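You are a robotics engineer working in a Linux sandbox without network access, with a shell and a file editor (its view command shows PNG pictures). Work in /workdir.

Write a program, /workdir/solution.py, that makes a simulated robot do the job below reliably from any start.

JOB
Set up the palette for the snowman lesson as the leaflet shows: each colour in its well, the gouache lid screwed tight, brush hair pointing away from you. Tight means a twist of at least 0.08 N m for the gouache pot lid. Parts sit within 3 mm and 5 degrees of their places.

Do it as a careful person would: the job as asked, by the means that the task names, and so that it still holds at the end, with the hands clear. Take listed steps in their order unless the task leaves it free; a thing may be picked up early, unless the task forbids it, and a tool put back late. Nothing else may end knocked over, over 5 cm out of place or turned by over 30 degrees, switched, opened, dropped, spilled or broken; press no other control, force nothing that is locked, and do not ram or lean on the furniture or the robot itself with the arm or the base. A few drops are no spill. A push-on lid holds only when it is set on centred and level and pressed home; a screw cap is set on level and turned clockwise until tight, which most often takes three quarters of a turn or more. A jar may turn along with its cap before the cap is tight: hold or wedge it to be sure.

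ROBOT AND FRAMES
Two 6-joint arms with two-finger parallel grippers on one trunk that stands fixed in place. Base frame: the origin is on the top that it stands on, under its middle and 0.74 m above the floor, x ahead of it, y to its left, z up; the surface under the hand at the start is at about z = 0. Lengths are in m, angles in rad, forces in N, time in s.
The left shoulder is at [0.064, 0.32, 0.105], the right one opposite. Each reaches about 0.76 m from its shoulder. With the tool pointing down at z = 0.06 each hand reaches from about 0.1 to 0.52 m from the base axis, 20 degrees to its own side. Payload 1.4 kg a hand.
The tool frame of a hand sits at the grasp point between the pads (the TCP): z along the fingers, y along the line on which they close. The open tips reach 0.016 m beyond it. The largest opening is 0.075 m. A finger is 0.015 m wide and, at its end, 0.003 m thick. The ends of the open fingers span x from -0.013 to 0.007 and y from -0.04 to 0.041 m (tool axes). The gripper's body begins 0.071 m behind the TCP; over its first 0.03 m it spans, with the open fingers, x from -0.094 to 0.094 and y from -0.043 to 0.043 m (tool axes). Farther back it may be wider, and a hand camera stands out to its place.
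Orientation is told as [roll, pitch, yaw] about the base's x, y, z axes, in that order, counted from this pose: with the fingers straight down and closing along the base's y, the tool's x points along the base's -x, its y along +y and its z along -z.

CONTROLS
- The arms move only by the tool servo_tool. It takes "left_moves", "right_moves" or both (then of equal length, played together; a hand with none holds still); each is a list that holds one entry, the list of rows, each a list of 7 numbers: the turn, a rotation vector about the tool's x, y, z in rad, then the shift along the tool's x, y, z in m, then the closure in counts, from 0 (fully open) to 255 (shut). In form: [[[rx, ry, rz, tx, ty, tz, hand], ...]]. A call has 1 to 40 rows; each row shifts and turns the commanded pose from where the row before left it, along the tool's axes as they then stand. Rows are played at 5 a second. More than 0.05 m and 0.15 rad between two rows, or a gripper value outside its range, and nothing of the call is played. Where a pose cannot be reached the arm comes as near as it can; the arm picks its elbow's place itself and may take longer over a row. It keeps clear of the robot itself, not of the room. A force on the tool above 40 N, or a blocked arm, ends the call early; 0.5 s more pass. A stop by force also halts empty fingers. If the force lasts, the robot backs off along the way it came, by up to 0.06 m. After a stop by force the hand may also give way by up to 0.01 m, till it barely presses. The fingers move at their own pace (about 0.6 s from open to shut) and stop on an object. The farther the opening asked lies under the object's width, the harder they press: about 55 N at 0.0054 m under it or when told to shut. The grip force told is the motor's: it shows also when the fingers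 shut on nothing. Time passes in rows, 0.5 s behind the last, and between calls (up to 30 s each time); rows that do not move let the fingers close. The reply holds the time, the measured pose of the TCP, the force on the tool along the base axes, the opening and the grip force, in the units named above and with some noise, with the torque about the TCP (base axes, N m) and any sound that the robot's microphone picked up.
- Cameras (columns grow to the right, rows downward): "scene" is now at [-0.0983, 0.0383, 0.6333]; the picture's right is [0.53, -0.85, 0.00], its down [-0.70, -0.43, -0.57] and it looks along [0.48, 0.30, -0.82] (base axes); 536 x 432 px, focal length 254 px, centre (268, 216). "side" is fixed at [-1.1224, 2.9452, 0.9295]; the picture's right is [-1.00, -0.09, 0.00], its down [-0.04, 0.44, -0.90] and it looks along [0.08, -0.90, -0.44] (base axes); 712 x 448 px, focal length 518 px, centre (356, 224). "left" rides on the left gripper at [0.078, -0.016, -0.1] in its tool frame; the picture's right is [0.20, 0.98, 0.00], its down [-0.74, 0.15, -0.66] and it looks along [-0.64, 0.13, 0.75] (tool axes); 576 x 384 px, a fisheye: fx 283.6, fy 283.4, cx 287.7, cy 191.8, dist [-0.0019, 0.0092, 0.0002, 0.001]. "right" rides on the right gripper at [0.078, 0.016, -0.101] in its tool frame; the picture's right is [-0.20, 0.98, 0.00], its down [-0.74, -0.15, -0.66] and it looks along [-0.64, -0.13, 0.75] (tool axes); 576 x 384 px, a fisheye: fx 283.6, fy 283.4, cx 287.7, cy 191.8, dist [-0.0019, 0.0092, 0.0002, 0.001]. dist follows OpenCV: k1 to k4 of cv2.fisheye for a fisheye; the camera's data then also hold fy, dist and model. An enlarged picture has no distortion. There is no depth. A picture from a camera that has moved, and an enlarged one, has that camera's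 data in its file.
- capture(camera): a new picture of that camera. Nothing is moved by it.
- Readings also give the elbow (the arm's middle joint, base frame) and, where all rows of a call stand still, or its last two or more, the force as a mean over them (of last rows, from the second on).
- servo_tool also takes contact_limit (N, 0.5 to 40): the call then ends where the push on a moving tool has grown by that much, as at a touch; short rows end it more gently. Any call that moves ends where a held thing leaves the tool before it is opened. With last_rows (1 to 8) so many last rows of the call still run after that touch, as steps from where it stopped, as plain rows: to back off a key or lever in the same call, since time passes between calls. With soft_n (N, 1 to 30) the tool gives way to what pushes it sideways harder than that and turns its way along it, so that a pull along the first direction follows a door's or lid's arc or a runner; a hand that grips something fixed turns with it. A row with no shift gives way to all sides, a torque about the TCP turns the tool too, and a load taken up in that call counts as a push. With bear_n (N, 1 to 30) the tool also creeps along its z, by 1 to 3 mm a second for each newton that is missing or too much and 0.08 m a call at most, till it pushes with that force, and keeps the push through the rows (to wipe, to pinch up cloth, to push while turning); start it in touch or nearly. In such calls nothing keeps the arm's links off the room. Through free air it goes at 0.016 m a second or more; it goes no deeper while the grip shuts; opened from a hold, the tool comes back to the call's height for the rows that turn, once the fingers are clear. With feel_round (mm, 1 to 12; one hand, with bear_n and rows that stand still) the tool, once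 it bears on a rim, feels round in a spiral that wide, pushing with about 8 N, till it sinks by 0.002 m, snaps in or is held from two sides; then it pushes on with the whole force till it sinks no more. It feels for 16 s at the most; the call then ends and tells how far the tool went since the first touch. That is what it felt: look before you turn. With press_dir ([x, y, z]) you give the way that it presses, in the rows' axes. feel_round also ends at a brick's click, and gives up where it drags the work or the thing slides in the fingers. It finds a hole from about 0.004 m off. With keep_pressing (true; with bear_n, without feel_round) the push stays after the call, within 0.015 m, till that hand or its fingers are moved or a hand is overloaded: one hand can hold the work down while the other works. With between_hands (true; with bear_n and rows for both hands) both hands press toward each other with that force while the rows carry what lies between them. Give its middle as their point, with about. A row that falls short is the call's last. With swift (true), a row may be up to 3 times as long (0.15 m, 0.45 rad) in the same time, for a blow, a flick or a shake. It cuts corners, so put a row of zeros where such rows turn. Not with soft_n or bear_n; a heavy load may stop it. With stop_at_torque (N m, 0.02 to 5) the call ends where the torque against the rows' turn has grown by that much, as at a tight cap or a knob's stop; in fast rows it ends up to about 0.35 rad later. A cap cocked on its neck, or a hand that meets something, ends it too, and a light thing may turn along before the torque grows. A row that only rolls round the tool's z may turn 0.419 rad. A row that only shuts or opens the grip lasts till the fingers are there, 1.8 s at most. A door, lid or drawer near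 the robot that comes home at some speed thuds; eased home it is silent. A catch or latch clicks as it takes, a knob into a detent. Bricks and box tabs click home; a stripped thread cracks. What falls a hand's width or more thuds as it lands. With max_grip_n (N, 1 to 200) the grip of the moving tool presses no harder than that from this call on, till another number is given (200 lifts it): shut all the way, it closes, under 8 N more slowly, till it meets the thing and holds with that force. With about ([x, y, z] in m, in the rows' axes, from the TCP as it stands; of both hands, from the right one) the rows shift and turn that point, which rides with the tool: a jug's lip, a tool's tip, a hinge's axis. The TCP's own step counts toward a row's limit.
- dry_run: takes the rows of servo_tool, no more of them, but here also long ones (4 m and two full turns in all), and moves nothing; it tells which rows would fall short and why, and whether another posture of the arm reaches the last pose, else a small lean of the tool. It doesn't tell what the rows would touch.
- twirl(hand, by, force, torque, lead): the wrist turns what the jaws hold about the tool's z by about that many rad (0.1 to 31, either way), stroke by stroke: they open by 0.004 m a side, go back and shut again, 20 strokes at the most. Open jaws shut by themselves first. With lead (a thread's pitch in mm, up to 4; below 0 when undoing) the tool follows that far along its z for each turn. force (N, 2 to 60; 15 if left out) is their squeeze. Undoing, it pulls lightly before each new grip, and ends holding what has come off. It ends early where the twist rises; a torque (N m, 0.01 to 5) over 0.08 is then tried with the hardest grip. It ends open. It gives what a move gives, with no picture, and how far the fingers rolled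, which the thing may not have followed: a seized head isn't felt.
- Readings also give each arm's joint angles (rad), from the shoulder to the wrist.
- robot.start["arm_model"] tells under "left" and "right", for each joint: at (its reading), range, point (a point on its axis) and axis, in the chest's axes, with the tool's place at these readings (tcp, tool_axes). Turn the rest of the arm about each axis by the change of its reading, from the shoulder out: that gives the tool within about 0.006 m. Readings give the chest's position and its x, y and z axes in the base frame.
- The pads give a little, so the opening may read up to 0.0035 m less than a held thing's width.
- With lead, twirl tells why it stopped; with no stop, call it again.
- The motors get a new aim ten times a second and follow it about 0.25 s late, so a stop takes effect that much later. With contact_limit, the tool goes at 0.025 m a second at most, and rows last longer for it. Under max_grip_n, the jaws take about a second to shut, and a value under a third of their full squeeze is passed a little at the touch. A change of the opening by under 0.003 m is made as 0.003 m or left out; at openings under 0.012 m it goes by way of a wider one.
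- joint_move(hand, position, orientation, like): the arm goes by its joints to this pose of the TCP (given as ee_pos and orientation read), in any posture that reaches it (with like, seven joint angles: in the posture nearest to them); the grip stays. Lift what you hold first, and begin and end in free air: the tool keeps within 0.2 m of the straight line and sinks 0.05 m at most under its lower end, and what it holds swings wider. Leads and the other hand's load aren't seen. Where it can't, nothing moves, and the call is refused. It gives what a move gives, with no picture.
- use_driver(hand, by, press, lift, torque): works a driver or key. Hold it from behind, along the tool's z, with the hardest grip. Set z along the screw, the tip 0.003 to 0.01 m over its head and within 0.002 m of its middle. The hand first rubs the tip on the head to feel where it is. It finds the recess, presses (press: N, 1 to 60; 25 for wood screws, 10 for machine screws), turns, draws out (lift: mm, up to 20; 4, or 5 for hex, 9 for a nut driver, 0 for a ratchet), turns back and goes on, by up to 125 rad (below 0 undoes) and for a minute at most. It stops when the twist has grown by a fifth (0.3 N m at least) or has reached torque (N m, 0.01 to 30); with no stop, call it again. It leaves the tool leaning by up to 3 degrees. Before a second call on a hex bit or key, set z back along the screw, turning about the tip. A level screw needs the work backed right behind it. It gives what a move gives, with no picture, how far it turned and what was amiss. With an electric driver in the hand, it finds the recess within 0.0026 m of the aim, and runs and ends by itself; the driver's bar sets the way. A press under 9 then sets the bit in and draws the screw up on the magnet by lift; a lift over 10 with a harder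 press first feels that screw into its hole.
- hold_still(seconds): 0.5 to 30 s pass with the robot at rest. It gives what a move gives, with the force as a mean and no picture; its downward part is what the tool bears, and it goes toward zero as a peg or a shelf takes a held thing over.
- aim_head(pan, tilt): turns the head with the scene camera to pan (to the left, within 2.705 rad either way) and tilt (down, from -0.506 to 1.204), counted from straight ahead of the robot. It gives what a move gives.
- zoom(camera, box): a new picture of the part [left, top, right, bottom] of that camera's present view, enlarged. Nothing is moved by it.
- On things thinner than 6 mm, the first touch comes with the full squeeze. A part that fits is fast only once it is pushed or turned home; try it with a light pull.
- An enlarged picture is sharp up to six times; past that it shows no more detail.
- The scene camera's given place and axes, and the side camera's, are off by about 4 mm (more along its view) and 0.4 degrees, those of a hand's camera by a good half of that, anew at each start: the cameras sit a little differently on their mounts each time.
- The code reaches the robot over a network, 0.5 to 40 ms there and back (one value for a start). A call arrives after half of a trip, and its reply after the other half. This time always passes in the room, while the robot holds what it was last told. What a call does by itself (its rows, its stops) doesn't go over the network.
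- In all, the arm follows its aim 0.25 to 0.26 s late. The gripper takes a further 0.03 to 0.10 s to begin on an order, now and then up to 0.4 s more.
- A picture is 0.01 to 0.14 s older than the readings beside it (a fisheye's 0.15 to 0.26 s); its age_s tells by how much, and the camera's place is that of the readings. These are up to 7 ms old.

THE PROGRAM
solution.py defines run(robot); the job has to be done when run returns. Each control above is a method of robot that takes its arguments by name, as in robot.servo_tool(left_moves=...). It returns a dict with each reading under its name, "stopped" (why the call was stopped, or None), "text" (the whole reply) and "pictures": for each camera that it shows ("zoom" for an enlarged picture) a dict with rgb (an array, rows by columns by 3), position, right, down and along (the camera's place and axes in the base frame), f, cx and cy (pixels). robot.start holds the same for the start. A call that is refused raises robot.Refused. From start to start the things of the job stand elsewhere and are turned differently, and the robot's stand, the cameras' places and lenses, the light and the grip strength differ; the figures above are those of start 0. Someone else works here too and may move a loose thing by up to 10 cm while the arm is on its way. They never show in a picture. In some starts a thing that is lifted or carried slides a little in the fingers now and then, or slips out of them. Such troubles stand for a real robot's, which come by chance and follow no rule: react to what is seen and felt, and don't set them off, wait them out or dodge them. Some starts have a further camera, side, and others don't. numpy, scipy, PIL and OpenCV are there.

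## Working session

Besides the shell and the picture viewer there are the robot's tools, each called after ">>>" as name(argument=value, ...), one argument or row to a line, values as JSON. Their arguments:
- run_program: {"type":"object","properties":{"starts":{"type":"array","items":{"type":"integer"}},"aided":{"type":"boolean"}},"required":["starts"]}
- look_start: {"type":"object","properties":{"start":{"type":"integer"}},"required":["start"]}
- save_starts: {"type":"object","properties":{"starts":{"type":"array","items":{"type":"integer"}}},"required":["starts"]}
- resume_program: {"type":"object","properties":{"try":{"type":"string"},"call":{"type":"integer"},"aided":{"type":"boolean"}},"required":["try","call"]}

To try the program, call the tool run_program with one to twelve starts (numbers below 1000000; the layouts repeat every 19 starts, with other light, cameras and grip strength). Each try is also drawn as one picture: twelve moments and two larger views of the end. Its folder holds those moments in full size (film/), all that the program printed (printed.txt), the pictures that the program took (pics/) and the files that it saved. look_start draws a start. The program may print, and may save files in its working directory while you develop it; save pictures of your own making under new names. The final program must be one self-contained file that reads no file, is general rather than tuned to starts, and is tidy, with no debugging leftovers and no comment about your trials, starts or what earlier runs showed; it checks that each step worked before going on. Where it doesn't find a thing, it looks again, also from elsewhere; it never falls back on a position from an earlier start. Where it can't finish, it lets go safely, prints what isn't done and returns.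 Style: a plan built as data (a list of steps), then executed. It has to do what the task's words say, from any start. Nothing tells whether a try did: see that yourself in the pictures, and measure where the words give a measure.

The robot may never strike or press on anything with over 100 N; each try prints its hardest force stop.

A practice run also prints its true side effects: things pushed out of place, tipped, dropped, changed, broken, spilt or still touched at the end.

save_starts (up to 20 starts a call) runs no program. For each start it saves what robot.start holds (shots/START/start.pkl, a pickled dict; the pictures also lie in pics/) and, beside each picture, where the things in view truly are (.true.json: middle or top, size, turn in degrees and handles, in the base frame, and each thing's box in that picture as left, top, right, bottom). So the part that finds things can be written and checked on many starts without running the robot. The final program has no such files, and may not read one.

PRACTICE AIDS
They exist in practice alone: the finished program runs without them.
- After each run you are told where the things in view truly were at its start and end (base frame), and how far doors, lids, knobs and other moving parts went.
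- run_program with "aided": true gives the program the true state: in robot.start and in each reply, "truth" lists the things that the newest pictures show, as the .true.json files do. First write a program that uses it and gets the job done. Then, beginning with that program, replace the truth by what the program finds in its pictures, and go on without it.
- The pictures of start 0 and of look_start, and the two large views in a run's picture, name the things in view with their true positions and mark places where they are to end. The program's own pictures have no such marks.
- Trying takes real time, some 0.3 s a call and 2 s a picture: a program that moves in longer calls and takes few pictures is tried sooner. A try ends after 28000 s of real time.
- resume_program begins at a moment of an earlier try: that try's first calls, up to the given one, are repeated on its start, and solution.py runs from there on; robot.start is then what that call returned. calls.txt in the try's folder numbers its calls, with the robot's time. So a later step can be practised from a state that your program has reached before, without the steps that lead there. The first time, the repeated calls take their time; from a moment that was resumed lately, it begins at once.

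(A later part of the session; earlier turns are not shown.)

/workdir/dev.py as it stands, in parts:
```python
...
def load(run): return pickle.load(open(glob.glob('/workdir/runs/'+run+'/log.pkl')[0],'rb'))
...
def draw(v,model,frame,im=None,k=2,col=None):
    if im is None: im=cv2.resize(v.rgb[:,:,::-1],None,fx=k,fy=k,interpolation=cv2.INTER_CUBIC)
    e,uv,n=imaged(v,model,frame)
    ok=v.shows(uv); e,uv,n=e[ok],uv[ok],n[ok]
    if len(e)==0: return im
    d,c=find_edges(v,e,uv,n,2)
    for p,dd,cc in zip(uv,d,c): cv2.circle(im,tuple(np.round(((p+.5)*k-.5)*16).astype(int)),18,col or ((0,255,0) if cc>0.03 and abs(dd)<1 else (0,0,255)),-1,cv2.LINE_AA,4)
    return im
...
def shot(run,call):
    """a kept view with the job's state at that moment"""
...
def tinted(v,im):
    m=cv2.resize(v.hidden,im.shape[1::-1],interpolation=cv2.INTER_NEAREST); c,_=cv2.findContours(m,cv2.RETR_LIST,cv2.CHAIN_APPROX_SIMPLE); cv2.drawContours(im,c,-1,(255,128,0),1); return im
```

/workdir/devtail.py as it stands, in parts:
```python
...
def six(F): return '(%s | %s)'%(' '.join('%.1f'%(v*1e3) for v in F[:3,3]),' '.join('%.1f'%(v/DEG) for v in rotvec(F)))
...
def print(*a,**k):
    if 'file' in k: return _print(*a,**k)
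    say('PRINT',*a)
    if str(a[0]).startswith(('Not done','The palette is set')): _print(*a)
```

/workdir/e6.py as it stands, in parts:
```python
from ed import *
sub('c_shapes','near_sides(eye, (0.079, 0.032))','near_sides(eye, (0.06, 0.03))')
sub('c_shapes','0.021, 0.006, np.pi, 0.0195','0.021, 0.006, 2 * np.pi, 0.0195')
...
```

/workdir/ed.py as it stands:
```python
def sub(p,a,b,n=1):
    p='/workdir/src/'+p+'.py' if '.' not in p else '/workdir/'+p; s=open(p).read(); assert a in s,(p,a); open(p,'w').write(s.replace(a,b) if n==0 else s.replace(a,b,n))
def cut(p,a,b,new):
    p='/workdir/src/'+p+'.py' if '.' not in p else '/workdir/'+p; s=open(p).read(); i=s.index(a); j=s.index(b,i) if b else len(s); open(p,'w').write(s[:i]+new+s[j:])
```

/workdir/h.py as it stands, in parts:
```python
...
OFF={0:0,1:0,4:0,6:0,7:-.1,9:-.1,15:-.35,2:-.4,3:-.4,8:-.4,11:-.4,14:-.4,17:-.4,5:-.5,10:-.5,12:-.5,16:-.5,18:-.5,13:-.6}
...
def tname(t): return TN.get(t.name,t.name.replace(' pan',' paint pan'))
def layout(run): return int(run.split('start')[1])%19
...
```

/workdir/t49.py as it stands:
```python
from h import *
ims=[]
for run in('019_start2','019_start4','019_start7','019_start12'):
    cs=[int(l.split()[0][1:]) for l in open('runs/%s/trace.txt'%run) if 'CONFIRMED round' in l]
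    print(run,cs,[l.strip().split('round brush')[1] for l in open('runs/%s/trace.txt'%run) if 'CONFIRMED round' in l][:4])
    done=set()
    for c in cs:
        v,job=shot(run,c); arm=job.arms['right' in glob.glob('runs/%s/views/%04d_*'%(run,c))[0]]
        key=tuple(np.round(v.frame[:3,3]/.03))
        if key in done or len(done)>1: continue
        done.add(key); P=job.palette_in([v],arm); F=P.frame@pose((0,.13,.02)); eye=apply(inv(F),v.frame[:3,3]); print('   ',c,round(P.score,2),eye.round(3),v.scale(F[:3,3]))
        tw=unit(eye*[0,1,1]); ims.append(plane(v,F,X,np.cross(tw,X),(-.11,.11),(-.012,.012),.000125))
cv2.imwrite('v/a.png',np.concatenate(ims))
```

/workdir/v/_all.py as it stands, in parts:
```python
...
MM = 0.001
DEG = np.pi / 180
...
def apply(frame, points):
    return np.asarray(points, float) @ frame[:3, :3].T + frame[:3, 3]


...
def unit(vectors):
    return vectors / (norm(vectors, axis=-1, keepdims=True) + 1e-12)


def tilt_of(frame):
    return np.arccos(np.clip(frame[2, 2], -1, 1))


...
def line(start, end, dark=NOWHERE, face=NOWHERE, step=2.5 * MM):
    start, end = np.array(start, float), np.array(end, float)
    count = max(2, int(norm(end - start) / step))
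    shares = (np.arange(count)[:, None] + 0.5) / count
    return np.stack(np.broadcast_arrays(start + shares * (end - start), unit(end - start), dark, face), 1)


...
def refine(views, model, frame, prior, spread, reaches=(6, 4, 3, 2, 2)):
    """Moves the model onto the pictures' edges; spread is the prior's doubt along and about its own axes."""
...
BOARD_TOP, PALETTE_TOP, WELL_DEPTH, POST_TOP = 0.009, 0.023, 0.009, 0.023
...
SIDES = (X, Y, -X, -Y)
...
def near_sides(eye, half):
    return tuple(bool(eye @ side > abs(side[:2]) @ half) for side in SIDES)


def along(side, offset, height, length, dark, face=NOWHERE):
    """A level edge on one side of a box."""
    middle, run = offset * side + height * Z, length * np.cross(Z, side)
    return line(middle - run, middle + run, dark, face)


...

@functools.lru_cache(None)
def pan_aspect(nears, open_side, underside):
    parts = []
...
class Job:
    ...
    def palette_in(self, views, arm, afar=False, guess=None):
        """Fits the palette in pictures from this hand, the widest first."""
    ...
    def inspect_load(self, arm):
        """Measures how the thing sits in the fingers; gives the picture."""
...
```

View /workdir/v/a.png

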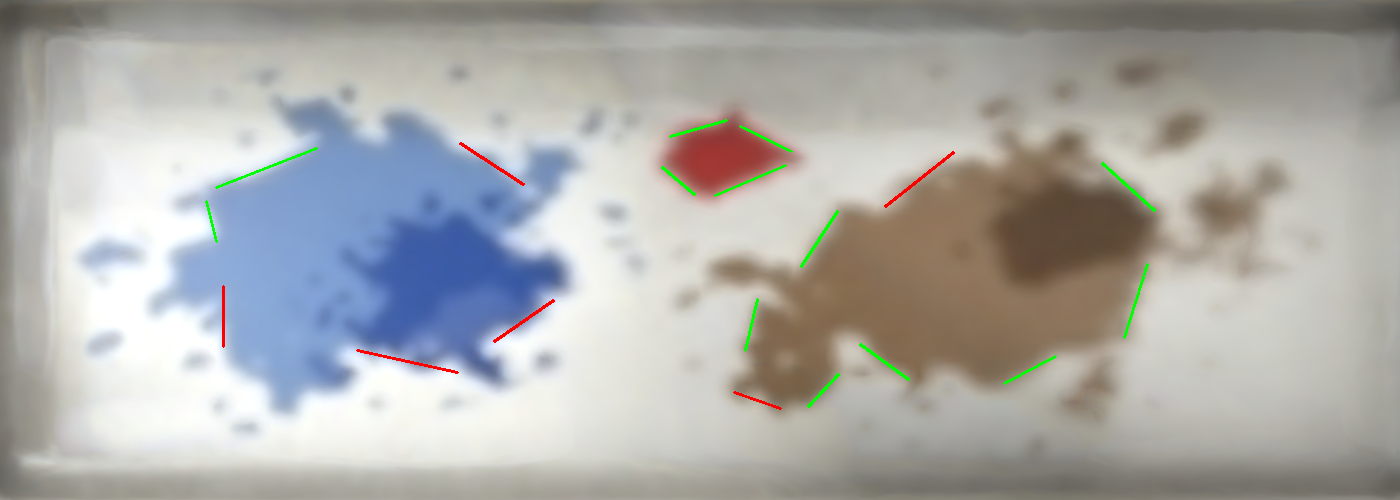

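```bash
cd /workdir && export OMP_NUM_THREADS=1 && rm -rf v/src_ctx7 && cp -r src v/src_ctx7 && cat > t53.py <<'E'
from h import *
kindname=sys.argv[1]; 
for run in sys.argv[2:]:
  L=layout(run); H=None
  for f in sorted(glob.glob('runs/%s/views/*_zoom.pkl'%run)):
    c=int(os.path.basename(f)[:4]); st=pickle.load(open(f,'rb'))['state']
    if not any(a['load']==kindname for a in st['arms']): H=None; continue
    v,job=shot(run,c); arm=job.arms['right' in f]; t=arm.load
    if t is None: continue
    if H is not None: arm.hold=H
    arm.look=lambda *a:v
    try: job.inspect_load(arm)
    except Trouble as e: print(run,c,e); continue
    H=arm.hold
    sc=refine([v],t.kind.edges,t.frame,t.frame,[1e-5]*6,(2,))
    P=job.palette_in([v],arm); x=job.truth.get(tname(t))
    e=(apply(inv(P.frame),t.middle)-(np.array(x['centre'])-[.35,.285+OFF[L],PALETTE_TOP]))*1e3 if x else 0
    print(run,c,'%.2f/%.2f'%(sc.score,sc.seen),'pal %.2f'%P.score,np.round(e,1),'tilt %.1f true %s'%(tilt_of(inv(P.frame)@t.frame)/DEG,x and x.get('tilt')),six(arm.hold))
E
python t53.py "mixing dish" 019_start7 019_start2 019_start4 > v/old.txt; cat v/old.txt | cut -c1-110
```

```text
019_start7 44 0.61/0.81 pal 0.95 [-0.   5.7  0.4] tilt 2.2 true 0 (10.1 -0.1 28.4 | 0.2 -172.4 -1.2)
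019_start7 48 0.60/0.78 pal 0.93 [-0.7  5.5  2.1] tilt 0.3 true 2 (10.2 -0.2 27.4 | 0.8 -172.6 -0.8)
019_start7 55 0.56/0.86 pal 0.93 [ 0.6  5.6 -1.3] tilt 4.7 true 4 (10.0 -0.2 30.9 | -2.5 -173.5 -7.4)
019_start7 57 0.67/0.80 pal 0.93 [ 0.1 -0.4  1.9] tilt 1.9 true 2 (3.3 -0.7 30.0 | -0.3 -177.1 -2.7)
019_start7 59 0.67/0.83 pal 0.93 [ 0.  -0.6  0.7] tilt 1.4 true 2 (3.0 0.1 30.5 | -0.2 -177.5 -1.1)
019_start7 66 0.63/0.82 pal 0.95 [ 0.2 -1.2  0.7] tilt 3.6 true 3 (1.0 -0.4 29.9 | 0.5 177.1 3.9)
019_start7 68 0.64/0.85 pal 0.93 [-0.1 -0.6 -0.4] tilt 3.0 true 3 (1.3 -0.5 30.3 | -0.5 176.2 8.4)
019_start7 75 0.73/0.84 pal 0.93 [-0.4 -0.2  1.3] tilt 5.0 true 4 (1.2 -2.1 28.1 | 0.4 174.7 11.6)
019_start7 77 0.77/0.89 pal 0.95 [-0.7  0.1  1.4] tilt 5.6 true 4 (1.2 -2.3 28.2 | 0.1 174.8 13.6)
019_start7 79 0.75/0.88 pal 0.95 [-1.1  0.6  3.4] tilt 1.1 true 6 (1.8 -2.5 26.8 | 0.7 175.7 15.0)
019_start7 94 0.62/0.71 pal 0.96 [-1.2  4.8  2.6] tilt 4.4 true 1 (4.3 -0.7 25.6 | -1.6 175.6 1.0)
019_start7 98 0.65/0.73 pal 0.95 [-0.3  6.4  2.3] tilt 1.3 true 3 (6.5 -0.5 26.6 | -1.1 176.9 2.2)
019_start7 100 0.62/0.74 pal 0.95 [-1.6  5.3  3.2] tilt 2.6 true 2 (5.1 -0.9 25.9 | -1.6 173.0 3.6)
019_start7 102 0.61/0.76 pal 0.95 [-0.3  5.6  1.8] tilt 0.6 true 3 (4.2 -0.9 27.1 | -0.8 172.5 4.4)
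019_start7 104 0.63/0.81 pal 0.95 [-0.2  6.5  1. ] tilt 4.0 true 8 (4.8 -0.9 27.7 | -0.2 172.6 6.6)
019_start7 111 0.68/0.79 pal 0.94 [-0.5  0.3  0.8] tilt 6.1 true 7 (-2.6 -0.4 27.1 | 0.1 168.9 3.7)
019_start7 113 0.59/0.82 pal 0.96 [ 0.5 -1.8 -0.6] tilt 4.9 true 8 (-3.8 0.4 29.3 | 1.2 171.7 3.2)
019_start7 115 0.70/0.79 pal 0.94 [ 0.  -0.4  1.8] tilt 6.3 true 8 (-2.2 -0.0 26.8 | -0.1 169.2 2.1)
019_start7 130 0.64/0.72 pal 0.95 [-0.7  3.4  1.2] tilt 3.9 true 1 (3.2 -1.0 26.7 | -1.5 176.0 1.4)
019_start7 134 0.67/0.75 pal 0.95 [-0.4  5.6  1.4] tilt 1.0 true 3 (6.0 -0.6 27.0 | -1.1 177.1 2.3)
019_start7 136 0.65/0.72 pal 0.96 [-1.   7.3  3.4] tilt 1.7 true 3 (6.9 -1.7 25.2 | -1.6 176.2 5.4)
019_start7 138 0.62/0.71 pal 0.95 [-1.8  7.   4. ] tilt 3.1 true 3 (6.3 -2.1 24.5 | -2.1 175.2 9.5)
019_start7 140 0.71/0.86 pal 0.94 [-1.1  7.7  2.5] tilt 7.8 true 2 (7.7 -2.4 26.1 | -0.8 176.2 16.3)
019_start7 147 0.74/0.84 pal 0.94 [-0.3 -0.2  1.1] tilt 6.0 true 5 (-1.9 -1.2 26.6 | -0.6 170.3 12.0)
019_start7 174 0.60/0.87 pal 0.98 [-3.2  0.9  4.5] tilt 34.9 true 34 (1.2 -2.3 29.3 | 1.0 173.3 16.8)
019_start7 176 0.70/0.88 pal 0.94 [-1.7  0.5  3.4] tilt 1.4 true 9 (2.1 -2.4 30.0 | 0.9 174.2 16.1)
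019_start7 191 0.62/0.74 pal 0.95 [-0.3  3.4  1. ] tilt 4.8 true 1 (3.2 -0.1 26.9 | -1.3 175.9 -3.1)
019_start7 195 0.68/0.72 pal 0.95 [-1.   5.6  1.8] tilt 0.8 true 3 (5.4 -0.6 26.7 | -1.2 176.5 -0.3)
019_start7 197 0.62/0.73 pal 0.95 [-1.   5.7  2.9] tilt 3.2 true 3 (4.6 -1.1 25.8 | -1.5 173.5 4.1)
019_start7 199 0.72/0.87 pal 0.96 [0.1 4.3 0.7] tilt 3.9 true 4 (3.8 -1.4 27.5 | -0.5 175.7 12.6)
019_start7 201 0.65/0.79 pal 0.92 [-0.3  0.1  1.2] tilt 8.1 true 10 (-0.7 -0.4 27.2 | -0.2 176.3 3.6)
019_start7 216 0.67/0.72 pal 0.95 [0.9 4.  1.9] tilt 2.6 true 2 (4.6 -0.5 25.8 | -1.2 177.4 0.6)
019_start7 220 0.70/0.73 pal 0.94 [-1.4  6.   3.1] tilt 3.6 true 3 (5.8 -1.1 24.8 | -1.1 176.7 5.6)
019_start7 222 0.63/0.73 pal 0.96 [-0.9  5.8  3.8] tilt 3.6 true 2 (4.8 -2.2 24.9 | -1.4 174.5 10.9)
019_start7 224 0.76/0.87 pal 0.96 [-0.8  5.7  2.2] tilt 6.6 true 3 (5.2 -2.3 25.4 | -0.8 175.4 16.5)
019_start7 226 0.60/0.88 pal 0.90 [-2.4  8.3  5.4] tilt 1.5 true 11 (7.8 -3.0 27.8 | 0.9 176.0 18.8)
019_start7 231 0.68/0.86 pal 0.90 [-1.  -0.1  2.6] tilt 5.1 true 11 (-0.4 -1.8 29.9 | 0.9 176.6 12.1)
019_start7 233 0.67/0.84 pal 0.95 [-0.2 -0.   1.4] tilt 7.1 true 9 (-1.0 -0.9 31.2 | 0.1 176.0 4.6)
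019_start7 473 0.67/0.85 pal 0.95 [-0.8 -0.6  1.3] tilt 2.4 true 1 (-0.1 -0.3 32.4 | 0.4 178.6 2.3)
019_start7 477 0.63/0.86 pal 0.94 [ 0.3 -0.3  0.6] tilt 1.2 true 1 (-0.1 -0.0 33.0 | 0.6 178.8 0.1)
019_start2 33 0.68/0.82 pal 0.94 [ 0.  -0.6  2. ] tilt 2.8 true 1 (-0.7 -1.3 27.4 | -0.6 177.6 0.3)
019_start2 37 0.66/0.83 pal 0.94 [0.1 0.2 0.5] tilt 2.0 true 2 (0.1 -0.8 27.9 | -0.0 179.3 -2.3)
019_start2 39 0.64/0.83 pal 0.92 [-0.3 -0.2  1.1] tilt 0.7 true 1 (0.2 -0.6 28.3 | -0.0 179.4 -2.6)
019_start4 58 0.63/0.70 pal 0.98 [-0.3  3.8  1.2] tilt 3.6 true 1 (5.3 -1.4 25.5 | -1.7 176.9 2.1)
019_start4 60 0.72/0.69 pal 0.98 [-0.4  4.3  1.5] tilt 2.8 true 1 (5.7 -1.5 25.3 | -1.5 178.1 2.4)
019_start4 62 0.83/0.73 pal 0.00 [ 0.6 -2.7  7.6] tilt 1.8 true 3 (1.8 -0.6 26.5 | -0.6 179.6 -0.1)
019_start4 77 0.64/0.77 pal 0.98 [ 0.4 -1.1  1.7] tilt 1.7 true 1 (-0.2 -0.8 27.9 | 0.2 178.9 1.5)
019_start4 81 0.71/0.75 pal 0.97 [ 0.1 -0.1  1.2] tilt 0.3 true 1 (-0.6 -1.2 27.7 | 0.2 178.8 1.2)
```

```bash
cd /workdir && export OMP_NUM_THREADS=1 && cat > e9.py <<'E'
from ed import *
cut('c_shapes','@functools.lru_cache(None)\ndef dish_aspect','@functools.lru_cache(None)\ndef wash_brush_aspect','''# Straight stretches of the outlines of the splashes in the dish, each with the paint to its left.
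DISH_FLOOR, DISH_RIM = 0.0043, 0.0207
SPLASHES = MM * np.array([
    (-38.3, 10.2, -48.4, 6.2), (-49.4, 4.8, -48.4, 0.9), (-47.7, -3.6, -47.6, -9.7), (-34.2, -10, -24.2, -12.2),
    (-20.5, -9.2, -14.7, -5), (-17.7, 6.5, -24, 10.7), (2.7, 13, -2.9, 11.3), (9.1, 9.9, 4, 12.4), (1.6, 5.5, 8.5, 8.4),
    (-3.8, 8.2, -0.5, 5.6), (13.8, 3.8, 10.2, -1.6), (45.5, 3.9, 40.3, 8.7), (42.5, -8.7, 44.8, -1.4),
    (30.4, -13.4, 35.6, -10.6), (16, -9.5, 20.8, -12.9), (10.8, -15.6, 13.9, -12.5), (5.8, -4.9, 4.6, -10)])
SPLASH_EDGES = np.concatenate([line((x0, y0, DISH_FLOOR), (x1, y1, DISH_FLOOR), unit(np.array([y0 - y1, x1 - x0, 0])),
                                    step=1.1 * MM) for x0, y0, x1, y1 in SPLASHES])


@functools.lru_cache(None)
def dish_aspect(nears, afar):
    parts = []
    for side, near, (offset, length) in zip(SIDES, nears, ((0.0749, 0.021), (0.0278, 0.066)) * 2):
        parts.append(along(side, offset - 0.0026, DISH_RIM, length, -side * (not (near and afar))))
        if afar or not near:
            parts.append(along(side, offset, DISH_RIM, length, side))
        if near:
            parts.append(along(side, offset - 0.0008, 0, length, side * afar, side))
    return np.concatenate(parts)


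def dish_edges(eye):
    floor = SPLASH_EDGES[:, 0]
    at_rim = floor + (eye - floor) * (DISH_RIM - DISH_FLOOR) / max(eye[2] - DISH_FLOOR, MM)
    return np.concatenate([dish_aspect(near_sides(eye, (0.06, 0.03)), bool(norm(eye) > 0.35)),
                           SPLASH_EDGES[(np.abs(at_rim[:, :2]) < (0.071, 0.024)).all(1)]])


''')
E
python e9.py; python t53.py "mixing dish" 019_start7 019_start2 019_start4 | cut -c1-110
```

```text
019_start7 44 0.67/0.88 pal 0.94 [ 0.3  0.1 -0.5] tilt 0.1 true 0 (5.0 0.4 30.2 | -0.5 -170.5 0.4)
019_start7 48 0.67/0.88 pal 0.93 [ 0.  -0.3  0.6] tilt 1.8 true 2 (4.9 0.6 29.6 | -0.5 -170.6 0.3)
019_start7 55 0.67/0.88 pal 0.93 [ 0.3 -0.5 -0.1] tilt 4.3 true 4 (3.2 0.4 30.6 | -0.4 -176.8 -0.0)
019_start7 57 0.71/0.86 pal 0.93 [ 0.3 -0.4  1.3] tilt 2.2 true 2 (3.3 -0.1 30.7 | -0.4 -177.0 0.2)
019_start7 59 0.70/0.88 pal 0.93 [ 0.2 -0.5  0.2] tilt 2.3 true 2 (3.1 0.5 31.0 | -0.3 -177.2 0.7)
019_start7 66 0.67/0.87 pal 0.95 [ 0.4 -1.   0.1] tilt 3.0 true 3 (1.3 -0.1 30.5 | 0.7 177.7 2.6)
019_start7 68 0.69/0.86 pal 0.94 [-0.3 -0.4 -0.1] tilt 4.1 true 3 (1.6 -0.0 30.1 | 0.2 177.3 2.3)
019_start7 75 0.72/0.88 pal 0.93 [-0.1 -0.3  0.5] tilt 4.4 true 4 (1.1 -1.4 29.1 | 0.6 174.9 7.8)
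019_start7 77 0.73/0.89 pal 0.95 [-0.1 -0.   0.2] tilt 4.9 true 4 (0.9 -1.2 29.5 | 0.3 174.7 8.2)
019_start7 79 0.72/0.88 pal 0.95 [-0.2  0.6  1.6] tilt 4.9 true 6 (1.4 -1.0 28.8 | 0.6 175.3 7.4)
019_start7 94 0.62/0.84 pal 0.96 [-0.3  0.1  0.2] tilt 1.5 true 1 (0.1 0.5 27.9 | 0.2 178.7 -1.3)
019_start7 98 0.70/0.84 pal 0.94 [0.3 0.1 0.6] tilt 3.1 true 3 (0.5 0.4 27.9 | 0.2 179.0 -1.0)
019_start7 100 0.70/0.82 pal 0.94 [-0.6 -0.3  0.9] tilt 3.6 true 2 (-0.2 0.6 27.9 | -0.3 175.5 -1.9)
019_start7 102 0.72/0.81 pal 0.94 [0.4 0.4 0.4] tilt 4.4 true 3 (-1.0 0.4 28.0 | 0.0 173.4 -2.1)
019_start7 104 0.73/0.84 pal 0.93 [ 0.4  0.2 -0.1] tilt 9.1 true 8 (-1.6 0.5 28.2 | 0.3 172.5 -1.0)
019_start7 111 0.70/0.84 pal 0.94 [-0.1  0.2  0.1] tilt 8.2 true 7 (-2.7 0.5 27.9 | 0.6 169.3 -0.8)
019_start7 113 0.65/0.83 pal 0.96 [-0.1 -0.2  0.9] tilt 8.7 true 8 (-2.5 0.4 27.8 | 0.3 169.2 -1.4)
019_start7 115 0.73/0.85 pal 0.94 [ 0.4 -0.4  1.1] tilt 8.0 true 8 (-2.3 0.6 27.5 | 0.3 169.7 -0.5)
019_start7 130 0.64/0.84 pal 0.96 [-0.1 -0.5 -0.3] tilt 1.3 true 1 (-0.1 -0.3 28.2 | 0.2 178.6 1.2)
019_start7 134 0.71/0.86 pal 0.94 [ 0.2 -0.6 -0.3] tilt 3.1 true 3 (0.1 0.1 28.3 | 0.2 179.4 1.4)
019_start7 136 0.71/0.84 pal 0.94 [ 0.1 -0.2  0.3] tilt 2.7 true 3 (-0.3 -0.1 28.0 | 0.0 179.0 0.6)
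019_start7 138 0.72/0.83 pal 0.93 [-0.3  0.   0.1] tilt 3.0 true 3 (-0.4 0.0 28.1 | -0.3 178.1 1.4)
019_start7 140 0.71/0.82 pal 0.94 [-0.4 -0.2 -0.1] tilt 2.7 true 2 (-0.5 -0.2 28.2 | -0.6 176.5 1.0)
019_start7 147 0.68/0.83 pal 0.94 [-0.2 -0.2  0.3] tilt 5.7 true 5 (-2.1 0.1 27.5 | 0.0 170.5 1.5)
019_start7 174 0.62/0.89 pal 0.98 [-1.   0.8  0.8] tilt 34.0 true 34 (1.0 0.3 33.7 | 1.1 173.5 3.4)
019_start7 176 0.75/0.88 pal 0.94 [-0.3  0.6  0.1] tilt 9.4 true 9 (1.4 0.3 33.6 | 0.5 173.0 0.9)
019_start7 191 0.63/0.85 pal 0.95 [ 0.2 -0.7 -0.4] tilt 1.7 true 1 (-0.3 0.1 28.3 | 0.1 178.6 -0.2)
019_start7 195 0.70/0.84 pal 0.93 [-0.3 -0.5  0.1] tilt 3.2 true 3 (-0.3 -0.1 28.0 | 0.3 179.5 0.4)
019_start7 197 0.71/0.83 pal 0.94 [0.1 0.4 0.7] tilt 4.5 true 3 (-0.4 0.3 27.9 | -0.2 175.8 -0.3)
019_start7 199 0.69/0.87 pal 0.96 [ 0.9 -0.7 -1.2] tilt 1.2 true 4 (-1.3 0.1 29.2 | -0.4 175.8 5.1)
019_start7 201 0.71/0.84 pal 0.92 [0.  0.1 0.8] tilt 9.8 true 10 (-0.7 0.1 27.6 | -0.0 176.3 0.9)
019_start7 216 0.69/0.83 pal 0.95 [ 1.3 -1.2  1. ] tilt 0.9 true 2 (-0.1 -0.2 26.7 | -0.5 -180.0 -1.6)
019_start7 220 0.69/0.86 pal 0.93 [-0.4 -0.6  0.2] tilt 2.1 true 3 (-0.4 0.3 27.5 | 0.5 179.5 1.5)
019_start7 222 0.71/0.80 pal 0.94 [ 0.3 -0.2  0.9] tilt 3.7 true 2 (-1.2 -0.1 27.6 | -0.5 175.5 0.7)
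019_start7 224 0.69/0.86 pal 0.96 [ 0.3 -0.3 -0.8] tilt 1.3 true 3 (-1.1 -0.2 28.2 | -0.6 175.5 6.0)
019_start7 226 0.74/0.87 pal 0.90 [-0.3  0.1  0.9] tilt 10.8 true 11 (-1.0 0.3 32.2 | 0.5 175.7 1.5)
019_start7 231 0.76/0.88 pal 0.90 [-0.1 -0.3  0.9] tilt 11.1 true 11 (-0.9 -0.2 31.9 | 0.5 176.0 2.7)
019_start7 233 0.71/0.88 pal 0.95 [ 0.1 -0.1  0.9] tilt 9.1 true 9 (-1.1 -0.3 31.8 | 0.2 175.9 1.6)
019_start7 473 0.70/0.89 pal 0.95 [-0.5 -0.6  0.5] tilt 1.8 true 1 (-0.2 0.4 33.2 | 0.4 178.5 -1.2)
019_start7 477 0.69/0.89 pal 0.94 [ 0.3 -0.3  0.5] tilt 1.5 true 1 (0.1 0.1 33.1 | 0.6 179.2 -0.4)
019_start2 33 0.67/0.88 pal 0.94 [ 0.4 -0.2  0.6] tilt 2.0 true 1 (0.1 -0.6 28.7 | -0.3 179.6 -2.9)
019_start2 37 0.67/0.87 pal 0.94 [0.1 0.3 0.1] tilt 2.7 true 2 (0.4 -0.7 28.3 | -0.1 -179.8 2.6)
019_start2 39 0.66/0.88 pal 0.92 [-0.3 -0.   0.6] tilt 1.5 true 1 (0.5 -0.5 28.8 | -0.1 -179.7 2.7)
019_start4 58 0.66/0.85 pal 0.98 [ 0.9 -0.9 -1.5] tilt 3.4 true 1 (0.9 -0.4 28.2 | -0.7 178.1 4.0)
019_start4 60 0.76/0.84 pal 0.98 [ 0.7 -0.2 -1. ] tilt 3.3 true 1 (1.3 -0.6 27.9 | -0.8 178.9 4.3)
019_start4 62 0.82/0.81 pal 0.00 [ 0.6 -2.7  7.4] tilt 2.1 true 3 (1.8 -0.5 26.7 | -0.6 179.7 -0.5)
019_start4 77 0.66/0.88 pal 0.98 [ 1.3 -1.3 -0.1] tilt 3.7 true 1 (-0.5 -0.3 29.8 | -0.1 178.3 4.7)
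019_start4 81 0.69/0.83 pal 0.97 [0.4 0.  0.5] tilt 0.8 true 1 (-0.4 -0.8 28.4 | 0.5 179.4 -0.1)
```

```bash
cd /workdir && export OMP_NUM_THREADS=1 && cat > t54.py <<'E'
from h import *
ims=[]
for a in sys.argv[1:]:
    run,c=a.split(':'); c=int(c); v,job=shot(run,c); f=glob.glob('runs/%s/views/%04d_*'%(run,c))[0]; arm=job.arms['right' in f]; arm.look=lambda *a:v
    job.inspect_load(arm); t=arm.load; ims.append(cv2.resize(tinted(v,draw(v,t.kind.edges,t.frame)),(760,760)))
cv2.imwrite('v/a.png',np.concatenate(ims,1))
E
python t54.py 019_start7:134 019_start2:37
```

```text
(no output)
```

View /workdir/v/a.png

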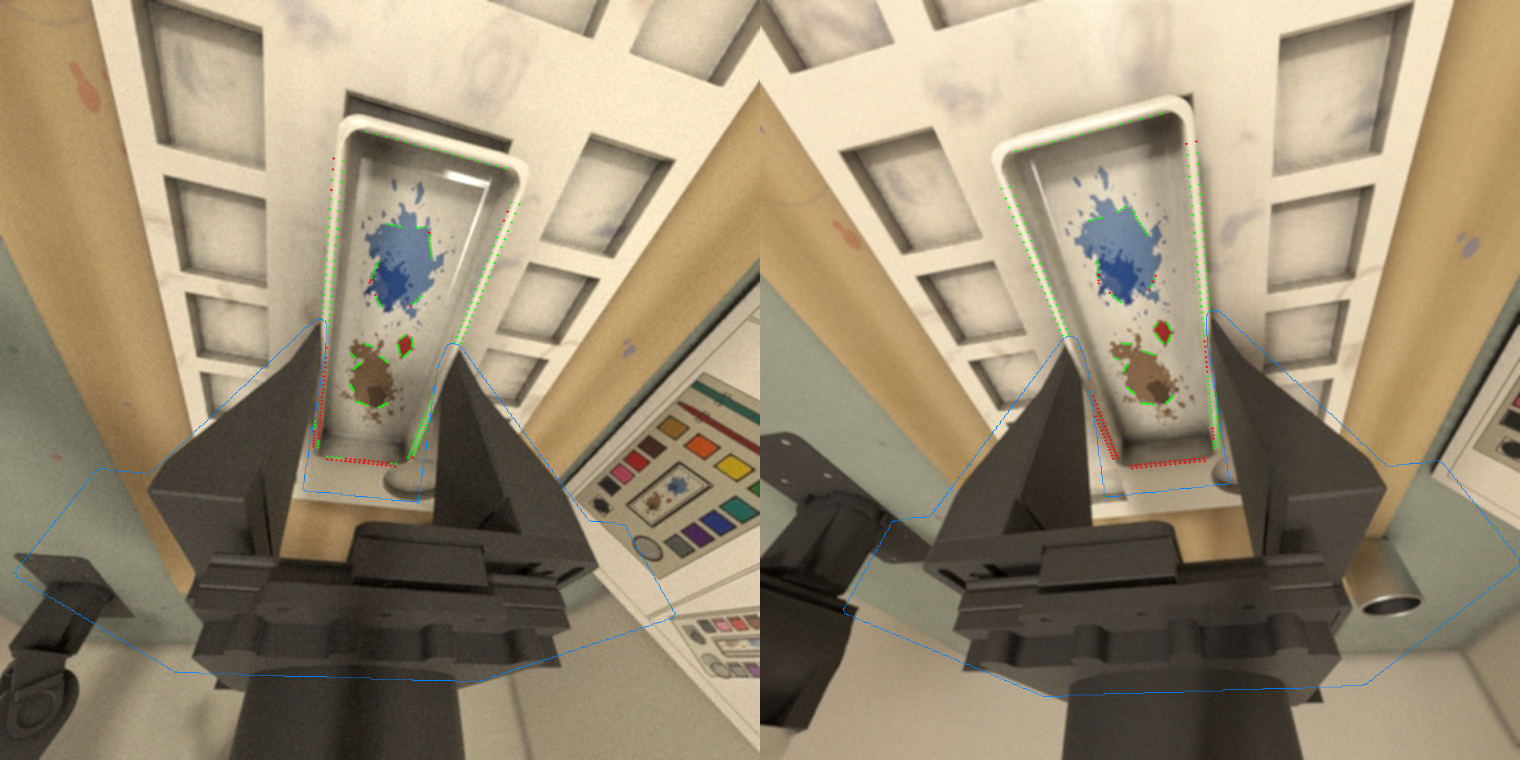

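```bash
cd /workdir && export OMP_NUM_THREADS=1 && python t49.py | cut -c1-200
```

```text
019_start2 [221, 246] [' 0.74 (14.6 -2.7 -14.5 | -0.4 -3.8 0.5)', ' 0.80 (-1.5 -0.3 -2.4 | 0.0 0.8 -0.0)']
    221 0.92 [-0.133  0.019  0.119] 1092.7321081739042
    246 0.96 [-0.096 -0.018  0.137] 805.9970431506674
019_start4 [] []
019_start7 [] []
019_start12 [] []
```

View /workdir/v/a.png

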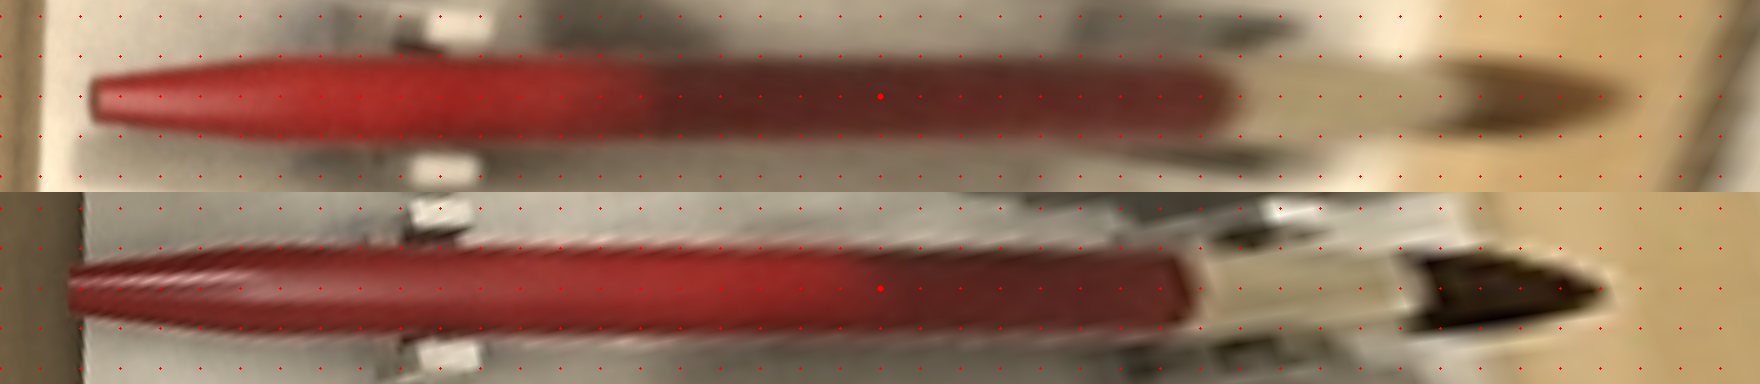

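```bash
cd /workdir && export OMP_NUM_THREADS=1 && python - <<'E'
import pickle
T=pickle.load(open('truth.pkl','rb'))
for L in T: print(L,T[L].get('teal wash brush'), [k for k in T[L] if 'brush' in k or 'cradle' in k or 'rest' in k])
E
grep -h "brush" runs/019_start2/trace.txt | cut -c1-200 | head -60
```

```text
0 {'name': 'teal wash brush', 'centre': [0.349, -0.075, 0.029], 'size': [0.198, 0.03, 0.009], 'yaw': 0.0, 'tilt': 0, 'foot_top_z': [0.025, 0.034]} ['teal wash brush']
1 {'name': 'teal wash brush', 'centre': [0.349, -0.075, 0.029], 'size': [0.198, 0.03, 0.009], 'yaw': 0.0, 'tilt': 0, 'foot_top_z': [0.025, 0.034], 'box': [-39, 192, -24, 217]} ['teal wash brush']
2 {'name': 'teal wash brush', 'centre': [0.349, -0.475, 0.029], 'size': [0.198, 0.03, 0.009], 'yaw': 0.0, 'tilt': 0, 'foot_top_z': [0.025, 0.034]} ['teal wash brush']
3 {'name': 'teal wash brush', 'centre': [0.349, -0.475, 0.029], 'size': [0.198, 0.03, 0.009], 'yaw': 0.0, 'tilt': 0, 'foot_top_z': [0.025, 0.034]} ['teal wash brush']
4 {'name': 'teal wash brush', 'centre': [0.349, -0.075, 0.029], 'size': [0.198, 0.03, 0.009], 'yaw': 0.0, 'tilt': 0, 'foot_top_z': [0.025, 0.034]} ['teal wash brush']
5 {'name': 'teal wash brush', 'centre': [0.349, -0.575, 0.029], 'size': [0.198, 0.03, 0.009], 'yaw': 0.0, 'tilt': 0, 'foot_top_z': [0.025, 0.034]} ['teal wash brush']
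6 {'name': 'teal wash brush', 'centre': [0.349, -0.075, 0.029], 'size': [0.198, 0.03, 0.009], 'yaw': 0.0, 'tilt': 0, 'foot_top_z': [0.025, 0.034], 'box': [-39, 189, -22, 217]} ['teal wash brush']
7 {'name': 'teal wash brush', 'centre': [0.349, -0.175, 0.029], 'size': [0.198, 0.03, 0.009], 'yaw': 0.0, 'tilt': 0, 'foot_top_z': [0.025, 0.034]} ['teal wash brush']
8 {'name': 'teal wash brush', 'centre': [0.349, -0.475, 0.029], 'size': [0.198, 0.03, 0.009], 'yaw': 0.0, 'tilt': 0, 'foot_top_z': [0.025, 0.034]} ['teal wash brush']
9 {'name': 'teal wash brush', 'centre': [0.349, -0.175, 0.029], 'size': [0.198, 0.03, 0.009], 'yaw': 0.0, 'tilt': 0, 'foot_top_z': [0.025, 0.034]} ['teal wash brush']
10 {'name': 'teal wash brush', 'centre': [0.349, -0.575, 0.029], 'size': [0.198, 0.03, 0.009], 'yaw': 0.0, 'tilt': 0, 'foot_top_z': [0.025, 0.034]} ['teal wash brush']
11 {'name': 'teal wash brush', 'centre': [0.349, -0.475, 0.029], 'size': [0.198, 0.03, 0.009], 'yaw': 0.0, 'tilt': 0, 'foot_top_z': [0.025, 0.034]} ['teal wash brush']
12 {'name': 'teal wash brush', 'centre': [0.349, -0.575, 0.029], 'size': [0.198, 0.03, 0.009], 'yaw': 0.0, 'tilt': 0, 'foot_top_z': [0.025, 0.034]} ['teal wash brush']
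13 {'name': 'teal wash brush', 'centre': [0.349, -0.675, 0.029], 'size': [0.198, 0.03, 0.009], 'yaw': 0.0, 'tilt': 0, 'foot_top_z': [0.025, 0.034]} ['teal wash brush']
14 {'name': 'teal wash brush', 'centre': [0.349, -0.475, 0.029], 'size': [0.198, 0.03, 0.009], 'yaw': 0.0, 'tilt': 0, 'foot_top_z': [0.025, 0.034]} ['teal wash brush']
15 {'name': 'teal wash brush', 'centre': [0.349, -0.425, 0.029], 'size': [0.198, 0.03, 0.009], 'yaw': 0.0, 'tilt': 0, 'foot_top_z': [0.025, 0.034]} ['teal wash brush']
16 {'name': 'teal wash brush', 'centre': [0.349, -0.575, 0.029], 'size': [0.198, 0.03, 0.009], 'yaw': 0.0, 'tilt': 0, 'foot_top_z': [0.025, 0.034]} ['teal wash brush']
17 {'name': 'teal wash brush', 'centre': [0.349, -0.475, 0.029], 'size': [0.198, 0.03, 0.009], 'yaw': 0.0, 'tilt': 0, 'foot_top_z': [0.025, 0.034]} ['teal wash brush']
18 {'name': 'teal wash brush', 'centre': [0.349, -0.575, 0.029], 'size': [0.198, 0.03, 0.009], 'yaw': 0.0, 'tilt': 0, 'foot_top_z': [0.025, 0.034]} ['teal wash brush']
[179 341s 658] plan wash brush right cost 0.7 slant 10/10 open 30 home True skew 0 to (355.3 58.9 38.5 | 0.0 0.0 -0.2)
[181 344s 663] examine wash brush moved [0.2 0.2 0.1] 1.6 deg tilt 1.2 z 23.1 score 0.87 ERR [ 2.1 -1.6 -1.4]
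[186 352s 672] picked wash brush w 13.5 16.8
[198 366s 692] CONFIRMED wash brush 0.76 (0.0 0.2 -1.2 | -1.1 -0.7 0.0) TRUE rel home [-1.  1. -0.] yaw 0.0 tilt 0
[198 366s 692] STEP put the wash brush in its place done
[198 366s 692] CHECKPOINT put the wash brush in its place
[198 366s 693] plan round brush right cost 0.5 slant 11/10 open 28 home True skew 0 to (355.1 17.9 37.0 | 0.0 0.0 -0.2)
[200 371s 699] examine round brush moved [ 4.6  1.  -4.3] 1.7 deg tilt 3.0 z 16.4 score 0.75 
[205 380s 708] picked round brush w 10.4 29.0
[207 384s 717] TROUBLE in inspect_load : the round brush is not to be seen in the fingers
[207 384s 717] PRINT put the round brush in its place: the round brush is not to be seen in the fingers
[209 386s 720] plan round brush right cost 0.3 slant 10/11 open 10 home True skew 0 to (355.1 17.9 37.0 | 0.0 0.0 -0.2)
[221 396s 738] NOT CONFIRMED round brush 0.74 (14.6 -2.7 -14.5 | -0.4 -3.8 0.5) 
[221 396s 738] TROUBLE in advance : the round brush does not sit in its place
[221 396s 738] PRINT put the round brush in its place: the round brush does not sit in its place
[222 398s 740] plan round brush left cost 2.2 slant 4/0 open 19 home True skew 0 to (355.1 17.9 37.0 | 0.0 0.0 -0.2)
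[225 408s 751] examine round brush moved [-10.2   3.3   3.9] 1.7 deg tilt 2.5 z 26.3 score 0.81 
[230 416s 761] picked round brush w 10.7 23.7
[246 430s 788] NOT CONFIRMED round brush 0.80 (-1.5 -0.3 -2.4 | 0.0 0.8 -0.0) 
[246 430s 788] TROUBLE in advance : the round brush does not sit in its place
[246 430s 788] PRINT put the round brush in its place: the round brush does not sit in its place
[261 443s 864] plan round brush left cost 1.1 slant 1/0 open 19 home True skew 0 to (355.1 17.9 37.0 | 0.0 0.0 -0.2)
[264 483s 890] examine round brush moved [-1.1  0.4  2.8] 2.5 deg tilt 2.9 z 23.6 score 0.77 
[269 491s 898] picked round brush w 10.4 25.4
[271 492s 901] TROUBLE in inspect_load : the round brush is not to be seen in the fingers
[271 492s 901] PRINT put the round brush in its place: the round brush is not to be seen in the fingers
[273 494s 905] TROUBLE in inspect_load : the round brush is not to be seen in the fingers
[273 494s 905] PRINT put the round brush in its place: the round brush is not to be seen in the fingers
[274 494s 907] TROUBLE in inspect_load : the round brush is not to be seen in the fingers
[274 494s 907] PRINT put the round brush in its place: the round brush is not to be seen in the fingers
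[274 494s 907] UNLOAD round brush
[293 518s 998] plan round brush right cost 2.5 slant 12/10 open 19 home True skew 0 to (355.1 17.9 37.0 | 0.0 0.0 -0.2)
[296 559s 1008] examine round brush moved [  3.6 -15.6  -9.6] 3.2 deg tilt 5.2 z -2.5 score 0.71 
[296 559s 1008] plan round brush None
[296 559s 1008] TROUBLE in advance : no hand gets at the round brush
[296 559s 1008] PRINT put the round brush in its place: no hand gets at the round brush
[297 562s 1011] plan round brush None
[297 562s 1011] TROUBLE in advance : no hand gets at the round brush
[297 562s 1011] PRINT put the round brush in its place: no hand gets at the round brush
[297 562s 1011] plan round brush None
[297 562s 1012] TROUBLE in advance : no hand gets at the round brush
[297 562s 1012] PRINT put the round brush in its place: no hand gets at the round brush
[311 574s 1075] plan round brush right cost 2.6 slant 13/10 open 19 home True skew 0 to (355.1 17.9 37.0 | 0.0 0.0 -0.2)
[314 612s 1086] examine round brush moved [  2.6 -16.8  -6.3] 8.3 deg tilt 11.3 z 0.9 score 0.68 
[314 612s 1087] plan round brush None
[314 612s 1087] TROUBLE in advance : no hand gets at the round brush
[314 612s 1087] PRINT put the round brush in its place: no hand gets at the round brush
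[315 614s 1089] STEP put the round brush in its place FAILED
[315 614s 1089] CHECKPOINT put the round brush in its place
[320 625s 1101] STEP put the wash brush in its place done
[320 625s 1102] plan round brush None
[320 625s 1102] TROUBLE in advance : no hand gets at the round brush
[320 625s 1102] PRINT put the round brush in its place: no hand gets at the round brush
[320 625s 1102] plan round brush None
[320 625s 1103] TROUBLE in advance : no hand gets at the round brush
[320 625s 1103] PRINT put the round brush in its place: no hand gets at the round brush
[320 625s 1103] plan round brush None
[320 625s 1103] TROUBLE in advance : no hand gets at the round brush
[320 625s 1103] PRINT put the round brush in its place: no hand gets at the round brush
[332 625s 1158] plan round brush right cost 1.5 slant 11/10 open 19 home True skew 0 to (355.1 17.9 37.0 | 0.0 0.0 -0.2)
```

```bash
cd /workdir && export OMP_NUM_THREADS=1 && grep -h -B1 -A12 "plan round" runs/019_start4/trace.txt runs/019_start7/trace.txt runs/019_start12/trace.txt | grep -v "miss\|PRINT" | cut -c1-170 | head -70; grep -l "round brush" runs/*/trace.txt; grep -c "examine round" runs/*/trace.txt
```

```text
[187 336s 690] CHECKPOINT put the wash brush in its place
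[187 336s 690] plan round brush left cost 1.6 slant 26/20 open 28 home True skew 0 to (358.0 415.3 37.0 | 0.0 0.0 -0.0)
[189 342s 696] examine round brush moved [14.1  5.1 -5.5] 3.6 deg tilt 4.9 z 15.5 score 0.86 
[194 351s 704] picked round brush w 10.9 15.9
[196 355s 712] TROUBLE in inspect_load : the round brush is not to be seen in the fingers
[198 357s 716] TROUBLE in inspect_load : the round brush is not to be seen in the fingers
[199 357s 718] TROUBLE in inspect_load : the round brush is not to be seen in the fingers
[199 357s 718] UNLOAD round brush
[206 377s 742] head palette 0.97 (358.0 285.3 23.0 | 0.0 0.0 -0.0)
--
[242 431s 922] head palette 0.98 (358.0 285.3 23.0 | 0.0 0.0 -0.0)
[242 431s 923] plan round brush left cost 0.8 slant 1/0 open 28 home True skew 0 to (358.0 415.3 37.0 | 0.0 0.0 -0.0)
[245 473s 934] examine round brush moved [ 0.9 -5.8 -4.5] 3.2 deg tilt 2.4 z 2.8 score 0.87 
[245 473s 935] plan round brush None
[245 473s 935] TROUBLE in advance : no hand gets at the round brush
[246 475s 937] plan round brush None
[246 475s 937] TROUBLE in advance : no hand gets at the round brush
[246 475s 937] plan round brush None
[246 475s 937] TROUBLE in advance : no hand gets at the round brush
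[248 484s 946] head palette 0.97 (358.0 285.3 23.0 | 0.0 0.0 -0.0)
[260 520s 1010] head palette 0.92 (358.0 285.3 23.0 | 0.0 0.0 -0.0)
[273 539s 1041] head palette 0.97 (358.0 285.3 23.0 | 0.0 0.0 -0.0)
[284 539s 1122] head palette 0.98 (358.0 285.3 23.0 | 0.0 0.0 -0.0)
[284 539s 1122] plan round brush None
[284 539s 1122] TROUBLE in advance : no hand gets at the round brush
[284 539s 1123] plan round brush None
[284 539s 1123] TROUBLE in advance : no hand gets at the round brush
[284 539s 1123] plan round brush None
[284 539s 1123] TROUBLE in advance : no hand gets at the round brush
[286 573s 1126] head palette 0.98 (358.0 285.3 23.0 | 0.0 0.0 -0.0)
[298 605s 1180] head palette 0.92 (358.0 285.3 23.0 | 0.0 0.0 -0.0)
[311 623s 1208] head palette 0.97 (358.0 285.3 23.0 | 0.0 0.0 -0.0)
[322 623s 1295] head palette 0.97 (358.0 285.3 23.0 | 0.0 0.0 -0.0)
[322 623s 1296] plan round brush None
[322 623s 1296] TROUBLE in advance : no hand gets at the round brush
[322 623s 1296] STEP put the round brush in its place FAILED
[322 623s 1296] CHECKPOINT put the round brush in its place
[324 657s 1299] head palette 0.98 (358.0 285.3 23.0 | 0.0 0.0 -0.0)
[326 657s 1300] STEP look over the palette done
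[326 657s 1300] CHECKPOINT look over the palette
[326 657s 1300] STEP put the mixing dish in its place done
[326 657s 1300] STEP put the gouache pot in its place done
[326 657s 1300] STEP put the dipper in its place done
[326 657s 1300] STEP put the lid in its place done
[326 657s 1300] STEP screw the lid tight done
[326 657s 1300] STEP put the wash brush in its place done
[326 657s 1301] plan round brush None
[326 657s 1301] TROUBLE in advance : no hand gets at the round brush
[326 657s 1301] plan round brush None
[326 657s 1301] TROUBLE in advance : no hand gets at the round brush
[326 657s 1301] plan round brush None
[326 657s 1301] TROUBLE in advance : no hand gets at the round brush
[327 657s 1304] head palette 0.97 (358.0 285.3 23.0 | 0.0 0.0 -0.0)
[339 692s 1363] head palette 0.92 (358.0 285.3 23.0 | 0.0 0.0 -0.0)
[352 711s 1397] head palette 0.97 (358.0 285.3 23.0 | 0.0 0.0 -0.0)
[363 711s 1485] head palette 0.97 (358.0 285.3 23.0 | 0.0 0.0 -0.0)
[363 711s 1486] plan round brush None
[363 711s 1486] TROUBLE in advance : no hand gets at the round brush
[363 711s 1486] plan round brush None
[363 711s 1486] TROUBLE in advance : no hand gets at the round brush
[363 711s 1487] plan round brush None
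[363 711s 1487] TROUBLE in advance : no hand gets at the round brush
[365 746s 1491] head palette 0.97 (358.0 285.3 23.0 | 0.0 0.0 -0.0)
[377 780s 1555] head palette 0.92 (358.0 285.3 23.0 | 0.0 0.0 -0.0)
[390 800s 1591] head palette 0.98 (358.0 285.3 23.0 | 0.0 0.0 -0.0)
[401 800s 1680] head palette 0.97 (358.0 285.3 23.0 | 0.0 0.0 -0.0)
[401 800s 1681] plan round brush None
[401 800s 1681] TROUBLE in advance : no hand gets at the round brush
[401 800s 1682] plan round brush None
[401 800s 1682] TROUBLE in advance : no hand gets at the round brush
runs/013_start12/trace.txt
runs/013_start3/trace.txt
runs/013_start4/trace.txt
runs/019_start12/trace.txt
runs/019_start2/trace.txt
runs/019_start4/trace.txt
runs/019_start7/trace.txt
runs/011_start3/trace.txt:0
runs/012_start0/trace.txt:0
runs/013_start12/trace.txt:0
runs/013_start3/trace.txt:1
runs/013_start4/trace.txt:0
runs/014_start4/trace.txt:0
runs/015_start4/trace.txt:0
runs/016_start12/trace.txt:0
runs/016_start4/trace.txt:0
runs/017_start13/trace.txt:0
runs/018_start0/trace.txt:0
runs/018_start1/trace.txt:0
runs/018_start13/trace.txt:0
runs/018_start2/trace.txt:0
runs/018_start4/trace.txt:0
runs/018_start5/trace.txt:0
runs/019_start12/trace.txt:8
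runs/019_start2/trace.txt:8
runs/019_start4/trace.txt:2
runs/019_start7/trace.txt:2
```

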